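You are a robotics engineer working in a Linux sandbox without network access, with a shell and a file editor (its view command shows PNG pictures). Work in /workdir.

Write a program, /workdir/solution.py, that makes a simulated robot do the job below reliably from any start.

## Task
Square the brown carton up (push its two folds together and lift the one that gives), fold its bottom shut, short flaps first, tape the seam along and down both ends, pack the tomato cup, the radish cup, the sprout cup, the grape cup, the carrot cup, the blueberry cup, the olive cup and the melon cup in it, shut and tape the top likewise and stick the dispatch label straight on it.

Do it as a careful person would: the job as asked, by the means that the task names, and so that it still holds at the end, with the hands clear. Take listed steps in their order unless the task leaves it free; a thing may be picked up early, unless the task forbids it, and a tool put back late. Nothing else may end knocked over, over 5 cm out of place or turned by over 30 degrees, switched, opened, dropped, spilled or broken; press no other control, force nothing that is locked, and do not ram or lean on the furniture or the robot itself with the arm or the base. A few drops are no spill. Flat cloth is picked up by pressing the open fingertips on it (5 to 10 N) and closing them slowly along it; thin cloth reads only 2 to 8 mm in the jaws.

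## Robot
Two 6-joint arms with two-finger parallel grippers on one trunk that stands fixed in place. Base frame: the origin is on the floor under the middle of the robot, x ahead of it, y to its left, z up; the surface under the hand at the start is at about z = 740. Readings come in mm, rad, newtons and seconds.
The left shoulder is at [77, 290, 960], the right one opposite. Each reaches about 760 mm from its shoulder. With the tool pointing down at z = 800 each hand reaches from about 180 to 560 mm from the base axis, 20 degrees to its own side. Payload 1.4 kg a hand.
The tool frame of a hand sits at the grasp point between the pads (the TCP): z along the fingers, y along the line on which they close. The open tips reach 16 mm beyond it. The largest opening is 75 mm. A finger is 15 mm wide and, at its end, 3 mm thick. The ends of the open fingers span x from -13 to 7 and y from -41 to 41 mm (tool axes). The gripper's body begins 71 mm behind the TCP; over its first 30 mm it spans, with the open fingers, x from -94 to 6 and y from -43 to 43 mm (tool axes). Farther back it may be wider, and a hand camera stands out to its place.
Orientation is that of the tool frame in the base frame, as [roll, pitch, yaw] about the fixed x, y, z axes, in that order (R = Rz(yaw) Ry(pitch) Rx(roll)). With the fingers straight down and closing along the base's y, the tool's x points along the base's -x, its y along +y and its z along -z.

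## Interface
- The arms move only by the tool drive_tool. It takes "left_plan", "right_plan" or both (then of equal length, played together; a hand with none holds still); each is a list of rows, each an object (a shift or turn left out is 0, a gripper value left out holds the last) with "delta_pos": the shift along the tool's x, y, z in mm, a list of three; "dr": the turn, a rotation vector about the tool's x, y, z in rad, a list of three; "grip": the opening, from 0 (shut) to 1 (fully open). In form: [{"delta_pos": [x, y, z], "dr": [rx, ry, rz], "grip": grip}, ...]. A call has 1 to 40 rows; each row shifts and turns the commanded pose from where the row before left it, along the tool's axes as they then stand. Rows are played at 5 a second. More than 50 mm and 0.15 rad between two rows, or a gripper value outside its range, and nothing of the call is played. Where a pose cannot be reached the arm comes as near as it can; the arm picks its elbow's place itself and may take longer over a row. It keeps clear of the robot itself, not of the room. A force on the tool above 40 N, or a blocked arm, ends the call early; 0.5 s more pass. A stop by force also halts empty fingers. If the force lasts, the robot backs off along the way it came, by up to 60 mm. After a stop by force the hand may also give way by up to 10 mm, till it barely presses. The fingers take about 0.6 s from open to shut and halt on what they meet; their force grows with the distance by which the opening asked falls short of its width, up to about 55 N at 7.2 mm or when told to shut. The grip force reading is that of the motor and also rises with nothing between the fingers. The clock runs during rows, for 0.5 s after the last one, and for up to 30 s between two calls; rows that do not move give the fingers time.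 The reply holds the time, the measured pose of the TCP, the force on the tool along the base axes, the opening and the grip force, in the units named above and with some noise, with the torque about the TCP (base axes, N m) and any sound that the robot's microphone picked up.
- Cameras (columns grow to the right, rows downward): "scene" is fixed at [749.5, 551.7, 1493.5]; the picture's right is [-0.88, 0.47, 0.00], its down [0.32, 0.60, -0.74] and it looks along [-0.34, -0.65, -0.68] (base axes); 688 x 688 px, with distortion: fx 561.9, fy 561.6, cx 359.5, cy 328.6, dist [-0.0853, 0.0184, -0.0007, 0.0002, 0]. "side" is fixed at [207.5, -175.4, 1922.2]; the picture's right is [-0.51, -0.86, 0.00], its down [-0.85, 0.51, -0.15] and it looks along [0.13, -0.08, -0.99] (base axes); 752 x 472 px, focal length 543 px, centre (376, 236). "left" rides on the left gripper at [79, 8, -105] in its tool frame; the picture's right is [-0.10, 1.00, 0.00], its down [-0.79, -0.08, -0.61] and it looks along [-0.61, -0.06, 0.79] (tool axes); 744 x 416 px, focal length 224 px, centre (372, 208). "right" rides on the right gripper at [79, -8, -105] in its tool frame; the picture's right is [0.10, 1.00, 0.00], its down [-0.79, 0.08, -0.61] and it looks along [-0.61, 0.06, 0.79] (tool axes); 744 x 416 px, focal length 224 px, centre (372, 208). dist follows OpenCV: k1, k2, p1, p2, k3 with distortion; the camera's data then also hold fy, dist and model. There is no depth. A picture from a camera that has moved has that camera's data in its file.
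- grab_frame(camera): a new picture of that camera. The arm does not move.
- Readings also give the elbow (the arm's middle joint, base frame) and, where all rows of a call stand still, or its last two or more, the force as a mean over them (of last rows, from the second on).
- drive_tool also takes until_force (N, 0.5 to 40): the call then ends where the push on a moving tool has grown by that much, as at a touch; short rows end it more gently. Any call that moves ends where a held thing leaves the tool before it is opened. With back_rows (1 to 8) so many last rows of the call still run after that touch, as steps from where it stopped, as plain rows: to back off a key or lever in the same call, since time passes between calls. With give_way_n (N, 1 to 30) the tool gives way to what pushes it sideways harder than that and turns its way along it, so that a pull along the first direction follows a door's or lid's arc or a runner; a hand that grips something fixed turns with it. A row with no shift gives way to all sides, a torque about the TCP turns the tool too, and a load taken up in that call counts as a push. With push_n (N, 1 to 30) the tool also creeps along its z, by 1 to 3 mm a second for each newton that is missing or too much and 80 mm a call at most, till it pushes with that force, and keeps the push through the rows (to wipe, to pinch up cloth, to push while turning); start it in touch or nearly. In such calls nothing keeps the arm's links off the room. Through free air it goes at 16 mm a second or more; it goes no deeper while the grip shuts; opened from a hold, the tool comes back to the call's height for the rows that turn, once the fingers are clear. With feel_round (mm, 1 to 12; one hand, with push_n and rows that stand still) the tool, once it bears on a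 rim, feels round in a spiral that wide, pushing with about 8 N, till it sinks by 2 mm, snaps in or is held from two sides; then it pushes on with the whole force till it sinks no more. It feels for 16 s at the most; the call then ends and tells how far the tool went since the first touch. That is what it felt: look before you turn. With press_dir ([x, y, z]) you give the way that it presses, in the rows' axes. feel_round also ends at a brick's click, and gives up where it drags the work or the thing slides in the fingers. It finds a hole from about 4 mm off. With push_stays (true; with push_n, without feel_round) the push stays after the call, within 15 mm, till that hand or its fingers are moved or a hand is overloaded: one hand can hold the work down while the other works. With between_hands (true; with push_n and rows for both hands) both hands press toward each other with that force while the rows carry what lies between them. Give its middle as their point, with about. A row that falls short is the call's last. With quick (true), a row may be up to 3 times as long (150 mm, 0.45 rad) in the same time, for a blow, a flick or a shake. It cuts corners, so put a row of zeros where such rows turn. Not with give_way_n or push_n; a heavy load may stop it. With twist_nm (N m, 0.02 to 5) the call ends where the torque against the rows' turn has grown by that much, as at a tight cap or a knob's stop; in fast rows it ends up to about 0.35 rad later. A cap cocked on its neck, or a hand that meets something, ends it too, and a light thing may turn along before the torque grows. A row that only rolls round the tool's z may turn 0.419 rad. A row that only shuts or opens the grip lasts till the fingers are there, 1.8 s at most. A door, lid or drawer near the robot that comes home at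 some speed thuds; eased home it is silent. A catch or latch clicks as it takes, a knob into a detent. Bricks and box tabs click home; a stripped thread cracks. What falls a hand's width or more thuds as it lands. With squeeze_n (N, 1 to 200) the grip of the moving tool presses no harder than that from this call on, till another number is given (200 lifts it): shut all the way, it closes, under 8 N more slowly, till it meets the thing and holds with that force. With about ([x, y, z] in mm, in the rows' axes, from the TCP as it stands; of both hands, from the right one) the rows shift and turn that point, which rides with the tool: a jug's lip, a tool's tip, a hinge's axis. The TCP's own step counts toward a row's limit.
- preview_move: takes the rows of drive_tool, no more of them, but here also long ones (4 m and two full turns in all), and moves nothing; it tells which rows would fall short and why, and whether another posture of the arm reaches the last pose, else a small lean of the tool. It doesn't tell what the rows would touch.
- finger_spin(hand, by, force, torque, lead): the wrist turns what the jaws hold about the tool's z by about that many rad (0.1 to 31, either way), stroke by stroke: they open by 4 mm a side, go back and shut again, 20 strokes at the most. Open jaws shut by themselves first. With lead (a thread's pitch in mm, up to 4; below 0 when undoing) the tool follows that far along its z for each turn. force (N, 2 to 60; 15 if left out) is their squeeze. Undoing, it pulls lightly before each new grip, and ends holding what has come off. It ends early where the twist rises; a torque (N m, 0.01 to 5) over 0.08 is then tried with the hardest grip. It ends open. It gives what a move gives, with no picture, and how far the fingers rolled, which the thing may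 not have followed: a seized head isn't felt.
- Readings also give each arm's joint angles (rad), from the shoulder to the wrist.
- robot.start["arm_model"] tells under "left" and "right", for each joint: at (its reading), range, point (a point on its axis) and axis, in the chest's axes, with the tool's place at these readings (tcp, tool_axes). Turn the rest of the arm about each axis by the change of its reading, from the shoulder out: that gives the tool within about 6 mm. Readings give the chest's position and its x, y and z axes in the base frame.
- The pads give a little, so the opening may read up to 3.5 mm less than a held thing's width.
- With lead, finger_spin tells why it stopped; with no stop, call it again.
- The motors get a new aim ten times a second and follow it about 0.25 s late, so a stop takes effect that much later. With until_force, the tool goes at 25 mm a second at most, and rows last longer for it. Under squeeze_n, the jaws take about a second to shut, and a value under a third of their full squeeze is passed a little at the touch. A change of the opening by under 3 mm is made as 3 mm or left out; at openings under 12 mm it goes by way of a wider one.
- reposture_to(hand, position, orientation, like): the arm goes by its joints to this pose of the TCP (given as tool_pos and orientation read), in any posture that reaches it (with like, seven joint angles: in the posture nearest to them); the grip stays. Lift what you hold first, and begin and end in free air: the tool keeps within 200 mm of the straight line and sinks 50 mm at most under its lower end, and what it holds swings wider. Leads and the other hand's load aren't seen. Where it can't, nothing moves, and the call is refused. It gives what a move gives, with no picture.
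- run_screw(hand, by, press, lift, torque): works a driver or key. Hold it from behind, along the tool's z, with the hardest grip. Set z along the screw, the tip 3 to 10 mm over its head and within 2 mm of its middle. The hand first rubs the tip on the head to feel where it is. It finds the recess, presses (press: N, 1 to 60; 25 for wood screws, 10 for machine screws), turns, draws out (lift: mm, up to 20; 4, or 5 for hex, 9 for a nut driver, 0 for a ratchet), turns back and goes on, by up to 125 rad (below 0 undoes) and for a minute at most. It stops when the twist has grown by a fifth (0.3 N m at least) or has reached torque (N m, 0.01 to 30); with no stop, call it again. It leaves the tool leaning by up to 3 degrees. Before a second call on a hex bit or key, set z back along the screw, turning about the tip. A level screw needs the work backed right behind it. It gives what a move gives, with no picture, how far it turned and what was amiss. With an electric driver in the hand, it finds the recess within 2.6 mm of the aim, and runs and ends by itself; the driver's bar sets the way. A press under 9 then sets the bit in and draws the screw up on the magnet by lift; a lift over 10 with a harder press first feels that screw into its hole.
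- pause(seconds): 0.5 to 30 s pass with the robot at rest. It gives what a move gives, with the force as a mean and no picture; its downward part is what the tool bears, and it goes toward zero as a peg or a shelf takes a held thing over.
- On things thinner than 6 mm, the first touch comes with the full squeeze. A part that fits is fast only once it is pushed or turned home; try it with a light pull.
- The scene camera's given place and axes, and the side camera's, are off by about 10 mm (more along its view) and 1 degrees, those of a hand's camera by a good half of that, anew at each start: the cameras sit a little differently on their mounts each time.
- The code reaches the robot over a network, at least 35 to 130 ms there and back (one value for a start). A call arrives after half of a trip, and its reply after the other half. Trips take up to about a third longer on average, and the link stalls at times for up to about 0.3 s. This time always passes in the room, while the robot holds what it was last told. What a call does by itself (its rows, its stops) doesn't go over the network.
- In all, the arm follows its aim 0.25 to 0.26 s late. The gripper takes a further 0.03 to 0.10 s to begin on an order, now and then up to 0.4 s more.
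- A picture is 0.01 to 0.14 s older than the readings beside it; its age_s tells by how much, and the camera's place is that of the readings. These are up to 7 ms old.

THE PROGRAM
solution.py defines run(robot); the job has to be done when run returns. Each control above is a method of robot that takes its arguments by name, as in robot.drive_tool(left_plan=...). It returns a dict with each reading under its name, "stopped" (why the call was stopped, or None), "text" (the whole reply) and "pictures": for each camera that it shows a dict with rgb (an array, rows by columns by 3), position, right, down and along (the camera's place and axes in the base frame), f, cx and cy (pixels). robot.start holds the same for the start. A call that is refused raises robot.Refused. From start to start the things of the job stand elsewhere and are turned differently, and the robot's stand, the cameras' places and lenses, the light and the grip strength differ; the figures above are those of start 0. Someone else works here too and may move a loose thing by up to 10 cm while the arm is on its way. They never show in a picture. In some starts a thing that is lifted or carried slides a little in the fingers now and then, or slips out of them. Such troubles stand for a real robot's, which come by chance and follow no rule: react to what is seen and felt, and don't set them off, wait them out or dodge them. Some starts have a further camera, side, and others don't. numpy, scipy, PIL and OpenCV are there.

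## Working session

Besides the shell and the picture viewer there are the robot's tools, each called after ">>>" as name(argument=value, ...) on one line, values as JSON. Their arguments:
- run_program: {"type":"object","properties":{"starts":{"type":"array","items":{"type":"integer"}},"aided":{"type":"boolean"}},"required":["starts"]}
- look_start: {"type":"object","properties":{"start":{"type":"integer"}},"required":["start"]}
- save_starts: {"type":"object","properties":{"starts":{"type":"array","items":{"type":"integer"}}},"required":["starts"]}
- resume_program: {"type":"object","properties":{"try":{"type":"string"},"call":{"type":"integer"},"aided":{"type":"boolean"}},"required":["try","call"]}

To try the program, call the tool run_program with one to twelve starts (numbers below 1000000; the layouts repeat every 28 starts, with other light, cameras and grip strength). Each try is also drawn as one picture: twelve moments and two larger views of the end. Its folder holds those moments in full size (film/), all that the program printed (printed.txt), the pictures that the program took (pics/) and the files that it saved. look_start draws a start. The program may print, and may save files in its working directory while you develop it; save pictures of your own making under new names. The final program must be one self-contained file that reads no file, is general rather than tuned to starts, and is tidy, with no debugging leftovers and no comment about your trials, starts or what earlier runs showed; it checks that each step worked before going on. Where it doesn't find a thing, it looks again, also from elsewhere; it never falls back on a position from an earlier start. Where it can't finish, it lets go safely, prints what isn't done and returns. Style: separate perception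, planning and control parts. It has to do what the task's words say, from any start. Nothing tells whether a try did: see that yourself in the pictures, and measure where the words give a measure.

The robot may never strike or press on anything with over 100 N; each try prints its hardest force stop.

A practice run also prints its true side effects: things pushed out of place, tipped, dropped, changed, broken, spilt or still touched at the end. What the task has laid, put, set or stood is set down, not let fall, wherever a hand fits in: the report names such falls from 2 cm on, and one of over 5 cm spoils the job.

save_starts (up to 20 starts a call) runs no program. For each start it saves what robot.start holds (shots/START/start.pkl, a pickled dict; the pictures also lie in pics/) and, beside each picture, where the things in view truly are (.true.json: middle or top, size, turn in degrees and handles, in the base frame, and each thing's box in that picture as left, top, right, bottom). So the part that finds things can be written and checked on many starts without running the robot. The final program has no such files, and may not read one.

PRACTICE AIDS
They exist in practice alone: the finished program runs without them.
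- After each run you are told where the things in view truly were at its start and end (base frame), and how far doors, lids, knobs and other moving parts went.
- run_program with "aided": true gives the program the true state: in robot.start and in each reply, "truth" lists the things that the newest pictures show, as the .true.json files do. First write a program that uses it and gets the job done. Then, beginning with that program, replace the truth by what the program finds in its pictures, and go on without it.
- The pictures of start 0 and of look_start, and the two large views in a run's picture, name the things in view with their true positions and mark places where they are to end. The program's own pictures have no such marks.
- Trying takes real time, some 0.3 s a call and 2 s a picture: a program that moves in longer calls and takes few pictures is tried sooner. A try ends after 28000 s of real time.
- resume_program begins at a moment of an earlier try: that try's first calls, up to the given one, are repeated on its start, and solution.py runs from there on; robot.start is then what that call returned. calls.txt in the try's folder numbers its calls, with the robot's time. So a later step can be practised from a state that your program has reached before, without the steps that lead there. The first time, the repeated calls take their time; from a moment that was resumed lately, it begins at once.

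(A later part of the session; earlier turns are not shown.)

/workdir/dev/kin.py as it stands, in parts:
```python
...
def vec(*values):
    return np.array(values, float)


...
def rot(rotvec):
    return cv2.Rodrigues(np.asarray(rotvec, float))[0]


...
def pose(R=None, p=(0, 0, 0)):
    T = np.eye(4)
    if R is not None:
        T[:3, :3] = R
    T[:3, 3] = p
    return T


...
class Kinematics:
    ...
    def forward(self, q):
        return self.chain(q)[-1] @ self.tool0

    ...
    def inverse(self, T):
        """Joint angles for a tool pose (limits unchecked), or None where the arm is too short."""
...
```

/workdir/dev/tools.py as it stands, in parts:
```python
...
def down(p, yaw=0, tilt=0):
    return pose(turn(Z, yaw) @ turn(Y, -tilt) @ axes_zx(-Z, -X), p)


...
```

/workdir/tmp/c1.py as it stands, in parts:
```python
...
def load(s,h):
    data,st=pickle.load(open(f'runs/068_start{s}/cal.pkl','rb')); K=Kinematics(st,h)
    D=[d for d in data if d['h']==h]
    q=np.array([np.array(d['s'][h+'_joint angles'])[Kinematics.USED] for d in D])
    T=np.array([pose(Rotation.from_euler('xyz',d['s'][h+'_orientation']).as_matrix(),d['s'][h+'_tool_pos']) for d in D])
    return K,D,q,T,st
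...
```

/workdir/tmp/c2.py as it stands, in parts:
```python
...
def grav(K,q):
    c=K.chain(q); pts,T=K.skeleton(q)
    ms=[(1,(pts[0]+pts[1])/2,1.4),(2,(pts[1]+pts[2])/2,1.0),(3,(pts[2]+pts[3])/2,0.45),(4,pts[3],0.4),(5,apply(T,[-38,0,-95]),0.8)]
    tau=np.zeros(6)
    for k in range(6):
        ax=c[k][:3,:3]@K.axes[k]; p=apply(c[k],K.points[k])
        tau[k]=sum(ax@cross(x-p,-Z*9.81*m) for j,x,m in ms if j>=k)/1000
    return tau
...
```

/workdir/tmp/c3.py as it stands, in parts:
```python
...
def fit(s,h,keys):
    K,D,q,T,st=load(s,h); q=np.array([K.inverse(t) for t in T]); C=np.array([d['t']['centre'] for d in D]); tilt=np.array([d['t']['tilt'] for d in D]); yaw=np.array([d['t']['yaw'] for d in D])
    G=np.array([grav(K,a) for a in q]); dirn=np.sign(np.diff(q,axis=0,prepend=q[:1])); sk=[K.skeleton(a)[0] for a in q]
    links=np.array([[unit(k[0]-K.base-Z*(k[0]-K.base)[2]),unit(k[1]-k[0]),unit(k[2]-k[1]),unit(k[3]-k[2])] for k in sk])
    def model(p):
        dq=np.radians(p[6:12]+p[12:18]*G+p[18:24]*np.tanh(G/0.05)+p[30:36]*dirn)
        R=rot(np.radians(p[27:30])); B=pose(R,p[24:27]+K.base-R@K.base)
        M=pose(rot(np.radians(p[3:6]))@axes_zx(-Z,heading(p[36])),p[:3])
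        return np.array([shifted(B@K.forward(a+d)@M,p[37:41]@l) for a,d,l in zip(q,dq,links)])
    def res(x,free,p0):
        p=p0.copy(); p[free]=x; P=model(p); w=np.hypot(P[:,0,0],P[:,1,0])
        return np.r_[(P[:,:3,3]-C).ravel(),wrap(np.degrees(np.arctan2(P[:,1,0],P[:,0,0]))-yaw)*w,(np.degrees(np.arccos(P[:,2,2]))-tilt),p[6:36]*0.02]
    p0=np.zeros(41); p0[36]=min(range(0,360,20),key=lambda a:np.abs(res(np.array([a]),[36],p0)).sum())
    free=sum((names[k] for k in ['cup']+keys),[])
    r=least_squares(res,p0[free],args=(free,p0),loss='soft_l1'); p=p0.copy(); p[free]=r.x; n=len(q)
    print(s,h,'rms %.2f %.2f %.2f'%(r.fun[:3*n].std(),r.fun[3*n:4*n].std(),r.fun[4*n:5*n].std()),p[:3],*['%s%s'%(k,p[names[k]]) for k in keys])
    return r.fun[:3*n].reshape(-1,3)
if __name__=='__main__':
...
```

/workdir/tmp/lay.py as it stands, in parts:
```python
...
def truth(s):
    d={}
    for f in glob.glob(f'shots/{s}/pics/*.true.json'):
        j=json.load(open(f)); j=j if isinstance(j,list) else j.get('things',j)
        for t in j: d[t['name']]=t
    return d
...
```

View /workdir/tmp/m.png

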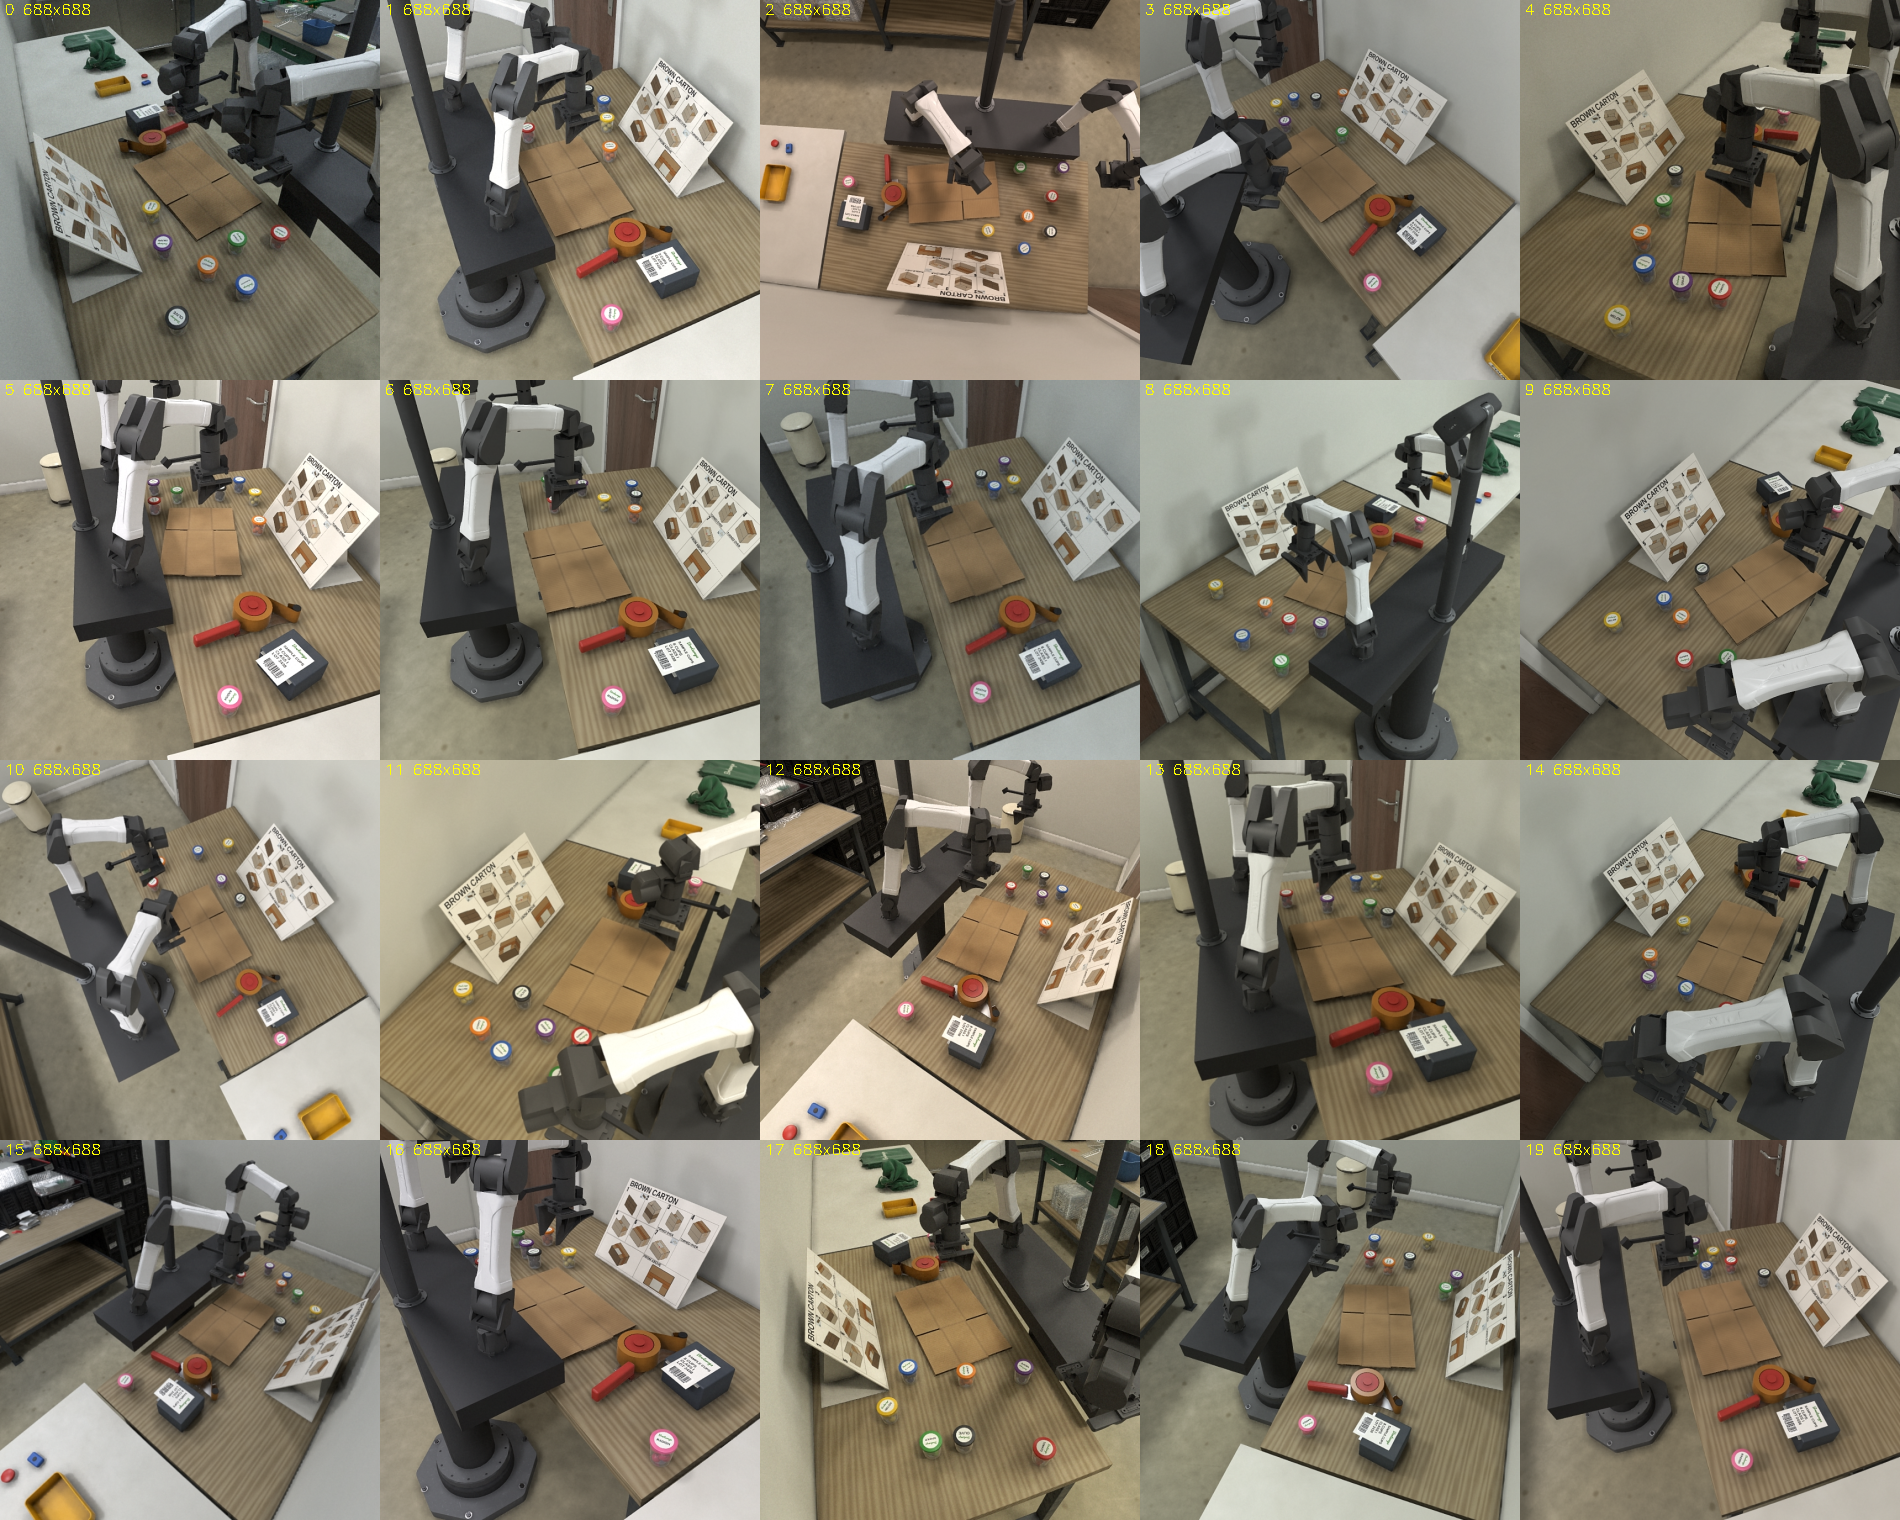

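```bash
cd /workdir && python3 - <<'E'
import json,glob,collections,sys,cv2,numpy as np
sys.path.insert(0,'dev'); import cam
C=collections.defaultdict(list)
for s in range(32):
    for f in glob.glob(f'shots/{s}/pics/000_*.json'):
        if 'true' in f: continue
        d=json.load(open(f)); C[f.split('_')[-1][:-5],d.get('model'),cv2.imread(f[:-5]+'.png').shape[:2]].append((d['f'],d.get('dist',[0])[0]))
for k,v in C.items(): print(k,len(v),np.min(v,0),np.max(v,0))
tiles=[]
for s,c in ((0,'left'),(0,'scene'),(5,'left'),(5,'scene'),(7,'scene'),(12,'left')):
    d=cam.load(f'shots/{s}/pics/000_{c}.png'); tr=json.load(open(f'shots/{s}/pics/000_{c}.true.json')); row=[]
    for t in tr:
        if t['name'].endswith('cup') and 'box' in t:
            b=t['box']; x,y=(b[0]+b[2])/2,(b[1]+b[3])/2; r=max(b[2]-b[0],b[3]-b[1])*0.65+2
            row.append(cv2.warpAffine(d['bgr'],np.array([[75/r,0,75-x*75/r],[0,75/r,75-y*75/r]]),(150,150),flags=cv2.INTER_CUBIC))
    row+=[np.zeros((150,150,3),np.uint8)]*(8-len(row)); tiles.append(np.hstack(row))
cv2.imwrite('tmp/m.png',np.vstack(tiles))
E
```

```text
('left', None, (416, 744)) 32 [223.8   0. ] [223.8   0. ]
('scene', 'radial', (688, 688)) 32 [ 4.596e+02 -8.530e-02] [ 8.687e+02 -8.530e-02]
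('side', None, (472, 752)) 32 [288.6   0. ] [648.4   0. ]
('right', None, (416, 744)) 32 [223.8   0. ] [223.8   0. ]Traceback (most recent call last):
  File "<stdin>", line 13, in <module>
TypeError: string indices must be integers, not 'str'
```

View /workdir/tmp/m.png

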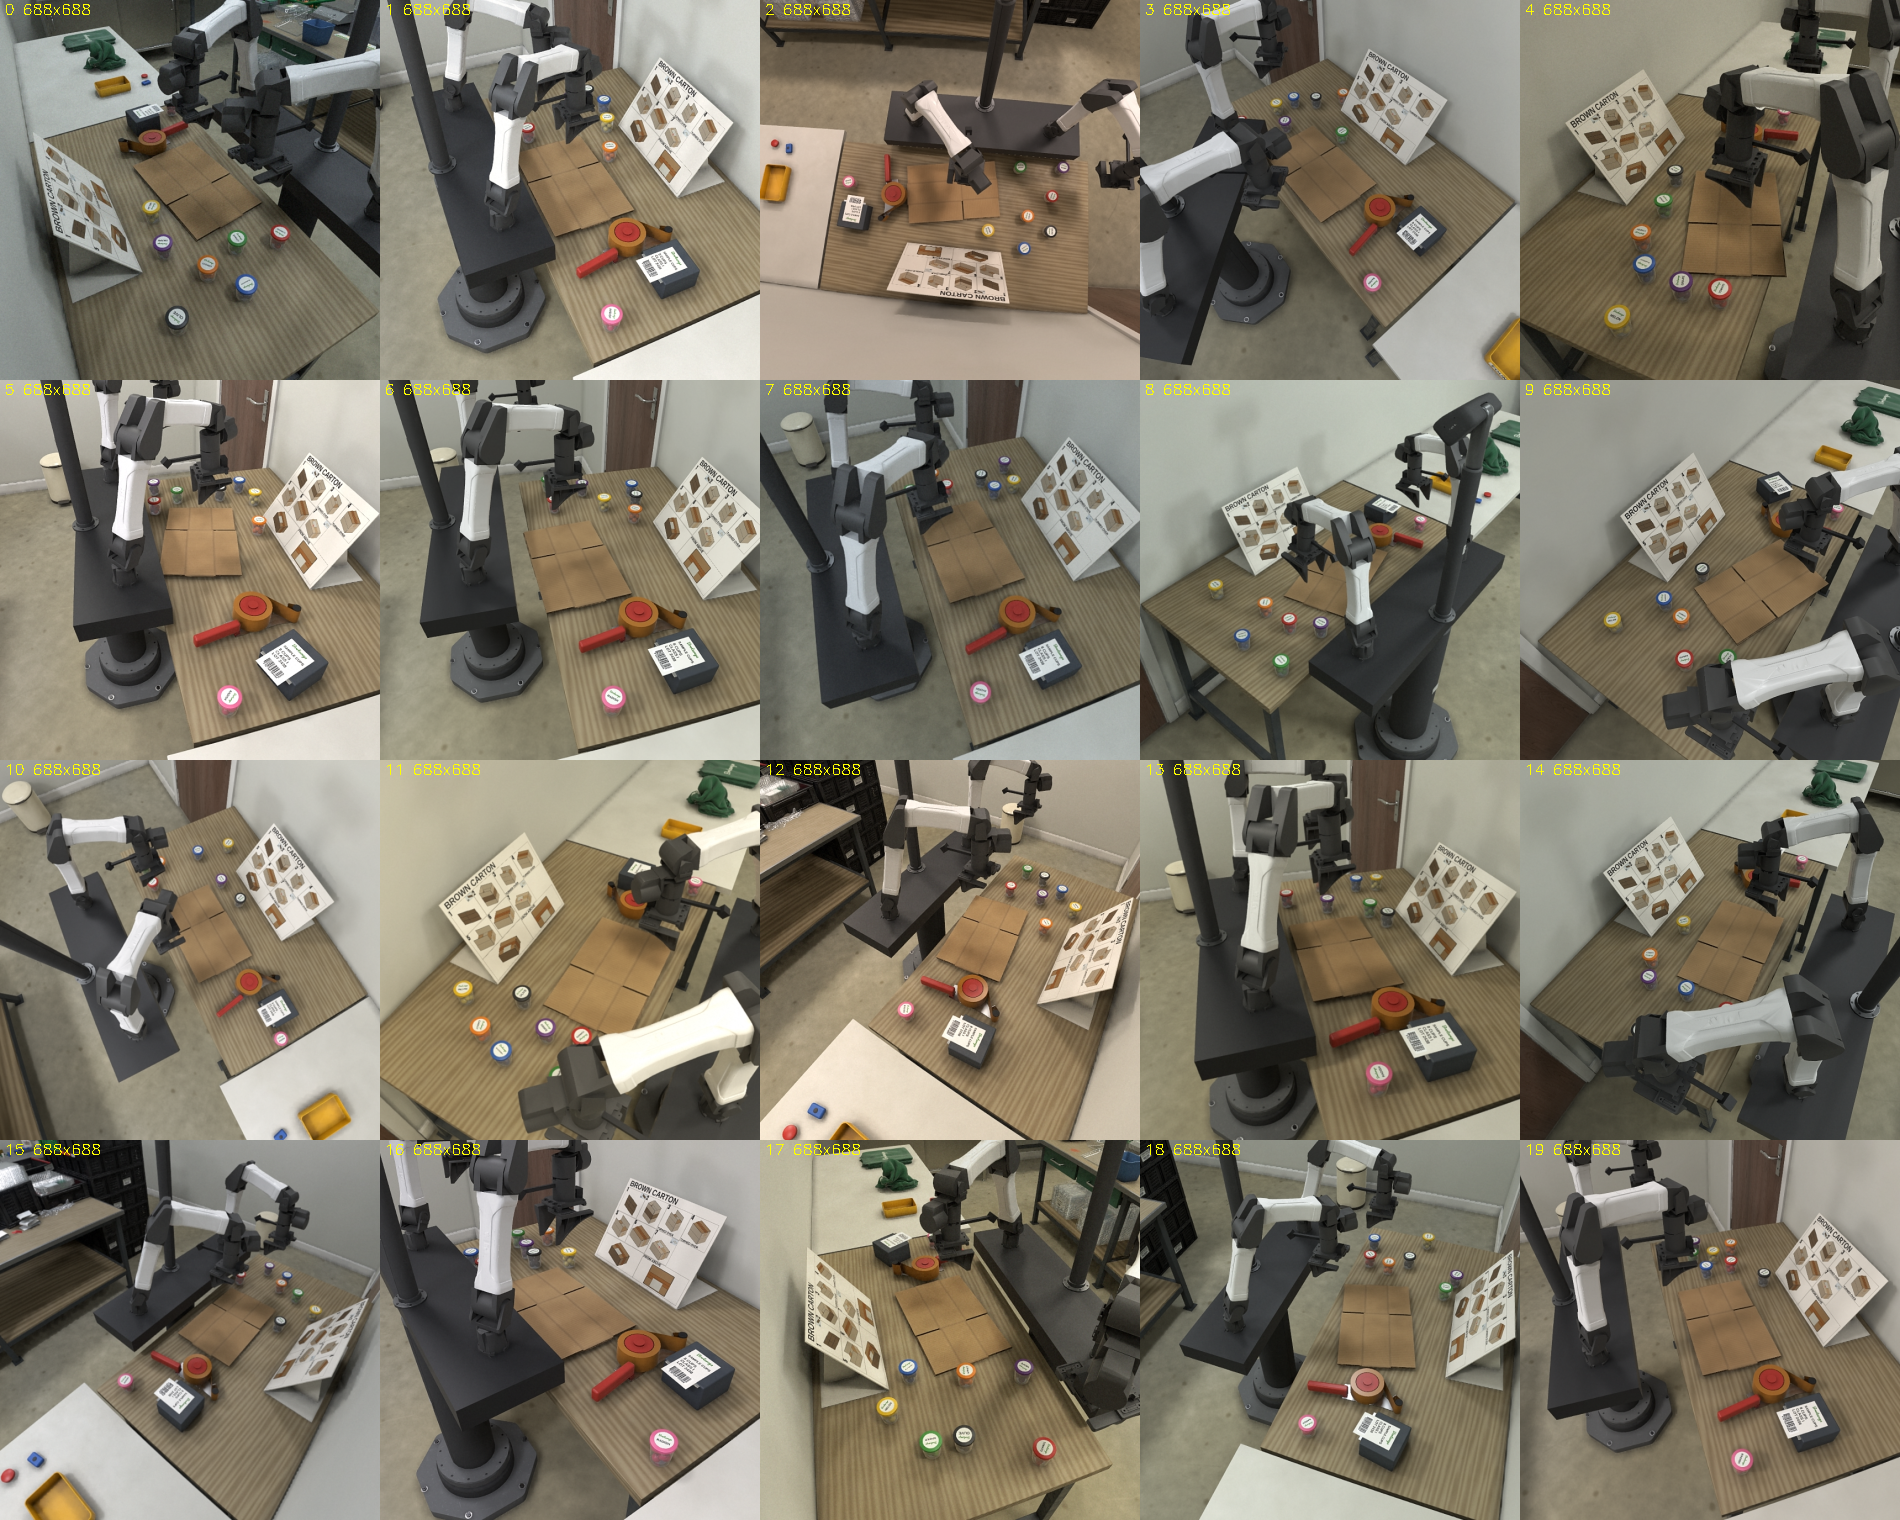

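```bash
cd /workdir && rm tmp/m.png; python3 - <<'E'
import json,glob,collections,sys,cv2,numpy as np
sys.path.insert(0,'dev'); import cam
tiles=[]
for s,c in ((0,'left'),(0,'scene'),(5,'left'),(7,'scene'),(12,'left')):
    d=cam.load(f'shots/{s}/pics/000_{c}.png'); tr=json.load(open(f'shots/{s}/pics/000_{c}.true.json')); row=[]
    if s==0 and c=='left': print({k:v for k,v in tr.items() if k!='things'})
    for t in tr['things']:
        if t['name'].endswith('cup') and 'box' in t:
            b=t['box']; x,y=(b[0]+b[2])/2,(b[1]+b[3])/2; r=max(b[2]-b[0],b[3]-b[1])*0.65+2
            row.append(cv2.warpAffine(d['bgr'],np.array([[65/r,0,65-x*65/r],[0,65/r,65-y*65/r]]),(130,130),flags=cv2.INTER_CUBIC))
    row+=[np.zeros((130,130,3),np.uint8)]*(8-len(row)); tiles.append(np.hstack(row))
cv2.imwrite('tmp/m.png',np.vstack(tiles))
E
```

```text
{'time_s': 0.0}
```

View /workdir/tmp/m.png

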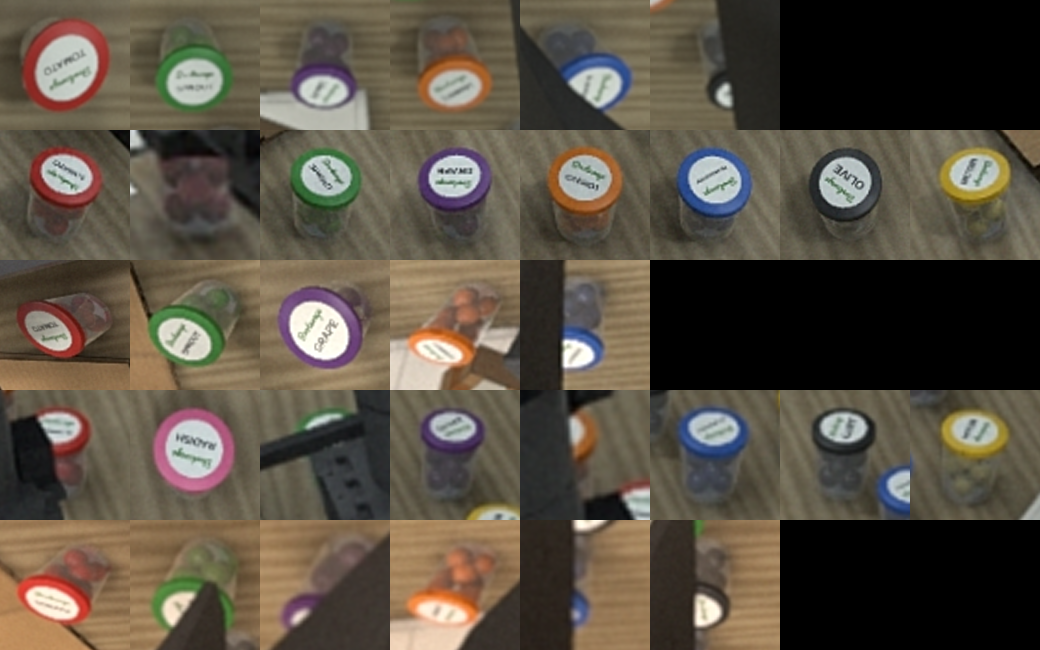

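```bash
cd /workdir && sed -i 's/    return r.fun\[:3\*n\].reshape(-1,3)/    return p,K/' tmp/c3.py && cat > tmp/c4.py <<'E'
import sys; sys.path.insert(0,'tmp')
from c3 import *
for s,h in ((11,'left'),(0,'left'),(0,'right'),(5,'left'),(5,'right')):
    p,K=fit(s,h,['off','shift','tilt','flex'])
    R=rot(np.radians(p[27:30])); B=pose(R,p[24:27]+K.base-R@K.base)
    def err(q): return (B@K.forward(q+np.radians(p[6:12]+p[12:18]*grav(K,q))))[:3,3]-K.forward(q)[:3,3]
    sg=1 if h=='left' else -1
    print('   start',K.tool0[:3,3],err(K.q0),' front',[err(K.inverse(down(vec(x,y*sg,z),0))) for x,y,z in ((380,0,800),(380,300,800))])
E
python3 tmp/c4.py
```

```text
11 left rms 1.40 0.36 1.51 [0.76 2.3  8.82] off[-0.4   0.29 -0.29  4.59 -0.85] shift[18.44 -0.83 -3.4 ] tilt[ 0.08 -0.61] flex[0.03 0.06 0.31 1.12]
   start [222.5  503.69 972.7 ] [  4.72 -15.01  -0.57]  front [array([ 4.22, 12.76, -0.83]), array([-0.47, -1.05,  1.63])]
0 left rms 0.59 0.32 0.33 [-0.02 -1.76 13.21] off[ 0.15  0.09  0.49 -0.02  0.47] shift[ 2.61  0.53 -0.65] tilt[ 0.05 -0.97] flex[0.04 0.02 0.38 0.95]
   start [311.4 119.  974. ] [ 0.12  2.24 -1.01]  front [array([ 1.21,  3.95, -2.05]), array([-0.26,  1.2 ,  0.76])]
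0 right rms 0.59 0.22 0.28 [-4.21 -3.   10.11] off[1.55 0.69 0.14 0.86 2.94] shift[ 5.14  2.16 -3.83] tilt[-0.34 -1.74] flex[0.04 0.03 0.37 0.81]
   start [ 345.7 -193.1  973.7] [-0.92  0.54 -1.67]  front [array([-0.05, -2.16, -6.14]), array([0.63, 1.36, 0.55])]
5 left rms 0.63 0.28 0.34 [-0.04  3.55 12.94] off[0.92 0.24 0.05 2.55 2.68] shift[11.45 -5.53 -2.51] tilt[-0.14 -0.78] flex[0.04 0.01 0.35 0.86]
   start [248.5 476.5 972.9] [ 0.21 -8.63  0.38]  front [array([ 3.23,  3.72, -2.61]), array([ 0.24, -2.96,  0.69])]
5 right rms 1.44 1.54 1.22 [15.95  1.64 19.88] off[-0.07  0.05  0.05 -3.67  0.  ] shift[-13.59  -0.62  -0.2 ] tilt[-0.02 -0.91] flex[0.04 0.03 0.45 0.75]
   start [ 316.2 -103.2  974.2] [-1.79  7.09 -0.73]  front [array([-1.21,  7.17, -1.29]), array([ 1.63, -1.06,  0.13])]
```

```bash
cd /workdir && cat tmp/lay.py | head -12; python3 - <<'E'
import sys; sys.path.insert(0,'tmp')
from lay import truth
import numpy as np
for s in range(28):
    t=truth(s); f=lambda n:('%4d %4d %4d'%(*t[n]['centre'][:2],t[n]['yaw']) if n in t else ' '*14)
    if s==0: print([(n,v.get('size')) for n,v in t.items() if 'carton' not in n and 'cup' not in n])
    cups=np.array([v['centre'][:2] for n,v in t.items() if n.endswith('cup') and 'radish' not in n])
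    print('%2d'%s,'C',f('brown carton'),'| G',f('red tape gun'),'| L',f('dispatch label'),'| leaf',f('leaflet'),'| R',f('radish cup')[:9],'|',' '.join('%d,%d'%tuple(c) for c in cups[np.argsort(cups[:,1])][:3]),'far %d'%np.hypot(*(cups-[60,300]).T).max())
E
```

```text
exec(open('dev/kin.py').read())
import json,glob
def truth(s):
    d={}
    for f in glob.glob(f'shots/{s}/pics/*.true.json'):
        j=json.load(open(f)); j=j if isinstance(j,list) else j.get('things',j)
        for t in j: d[t['name']]=t
    return d
if __name__=='__main__':
  S=0.26; W,H=int(1560*S),int(1000*S)
  out=np.full((H*7,W*4,3),255,np.uint8)
  for s in range(28):
[('dispatch label', [76.0, 114.0, 0.0])]
 0 C  383  -72  -83 | G                | L  388 -591  -86 | leaf                | R  264 -635 | 579,-77 600,62 413,146 far 641
 1 C                | G                | L  410 -575  -90 | leaf                | R  228 -645 | 512,-65 578,90 284,150 far 580
 2 C  335  -28  -81 | G                | L  474 -536  -93 | leaf                | R  353 -586 | 512,57 217,186 577,217 far 523
 3 C  332  354  -45 | G                | L  767   25  -45 | leaf                | R  631 -151 | 476,462 29,482 223,499 far 574
 4 C  372   69  -72 | G                | L  522 -605 -103 | leaf                | R  393 -614 | 631,-93 598,48 594,182 far 693
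 5 C  366   56 -105 | G                | L  388 -623  -72 | leaf                | R  240 -665 | 565,-40 632,164 211,199 far 608
 6 C  361  -87  -87 | G                | L  518 -643  -85 | leaf                | R  344 -699 | 658,9 701,111 567,117 far 668
 7 C  433   85  -88 | G                | L  490 -489  -86 | leaf                | R  301 -511 | 635,218 724,228 454,291 far 681
 8 C  408   50  -76 | G  404 -341   10 | L  514 -479  -88 | leaf                | R  346 -505 | 611,-8 276,249 493,305 far 646
 9 C  458   63 -113 | G                | L  603 -493 -119 | leaf                | R  332 -514 | 629,66 666,238 576,261 far 701
10 C                | G                | L  560 -475  -90 | leaf                | R  534 -580 | 700,28 672,159 374,297 far 746
11 C  435   65  -90 | G                | L  510 -475  -90 | leaf                | R  323 -532 | 620,210 408,251 504,273 far 718
12 C  380   -8  -83 | G                | L  551 -537  -84 | leaf                | R  343 -566 | 597,56 366,196 516,225 far 620
13 C  335   65  -90 | G                | L  410 -475  -90 | leaf                | R  275 -515 | 553,101 516,184 370,261 far 571
14 C  422  -26  -87 | G                | L  493 -660  -93 | leaf                | R  346 -678 | 634,-96 658,95 474,153 far 697
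15 C  335   65  -90 | G                | L  410 -475  -90 | leaf                | R  232 -537 | 525,83 622,256 210,257 far 563
16 C  335  -35  -90 | G                | L  410 -575  -90 | leaf                | R  234 -674 | 510,84 408,150 234,191 far 499
17 C  370   -5  -84 | G                | L  469 -556  -65 | leaf                | R  304 -566 | 561,117 409,181 248,221 far 584
18 C  462   56  -74 | G                | L  615 -490 -100 | leaf                | R  415 -525 | 702,201 450,278 732,293 far 672
19 C  485  -85  -90 | G                | L  560 -625  -90 | leaf                | R  377 -674 | 704,-5 493,108 602,113 far 712
20 C  364   47  -71 | G                | L  452 -493 -115 | leaf                | R  332 -509 | 577,194 302,237 745,262 far 686
21 C  435   65  -90 | G  454 -341   10 | L  510 -475  -90 | leaf                | R  381 -570 | 667,7 369,246 504,262 far 724
22 C  393   63  -86 | G                | L  583 -497 -110 | leaf                | R  457 -540 | 494,286 571,315 743,317 far 683
23 C  338  -48  -83 | G                | L  366 -620  -94 | leaf                | R  206 -649 | 547,95 220,172 307,193 far 597
24 C  407   47  -60 | G                | L  618 -502  -82 | leaf                | R  468 -488 | 564,212 337,255 431,304 far 623
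25 C  335   65  -90 | G                | L  410 -475  -90 | leaf                | R  293 -537 | 526,4 518,248 301,349 far 564
26 C  336    5 -111 | G  354 -391   10 | L  444 -560 -101 | leaf                | R  327 -589 | 507,-96 501,181 415,186 far 597
27 C  485   65  -90 | G                | L  560 -475  -90 | leaf                | R  437 -541 | 708,75 684,235 500,260 far 728
```

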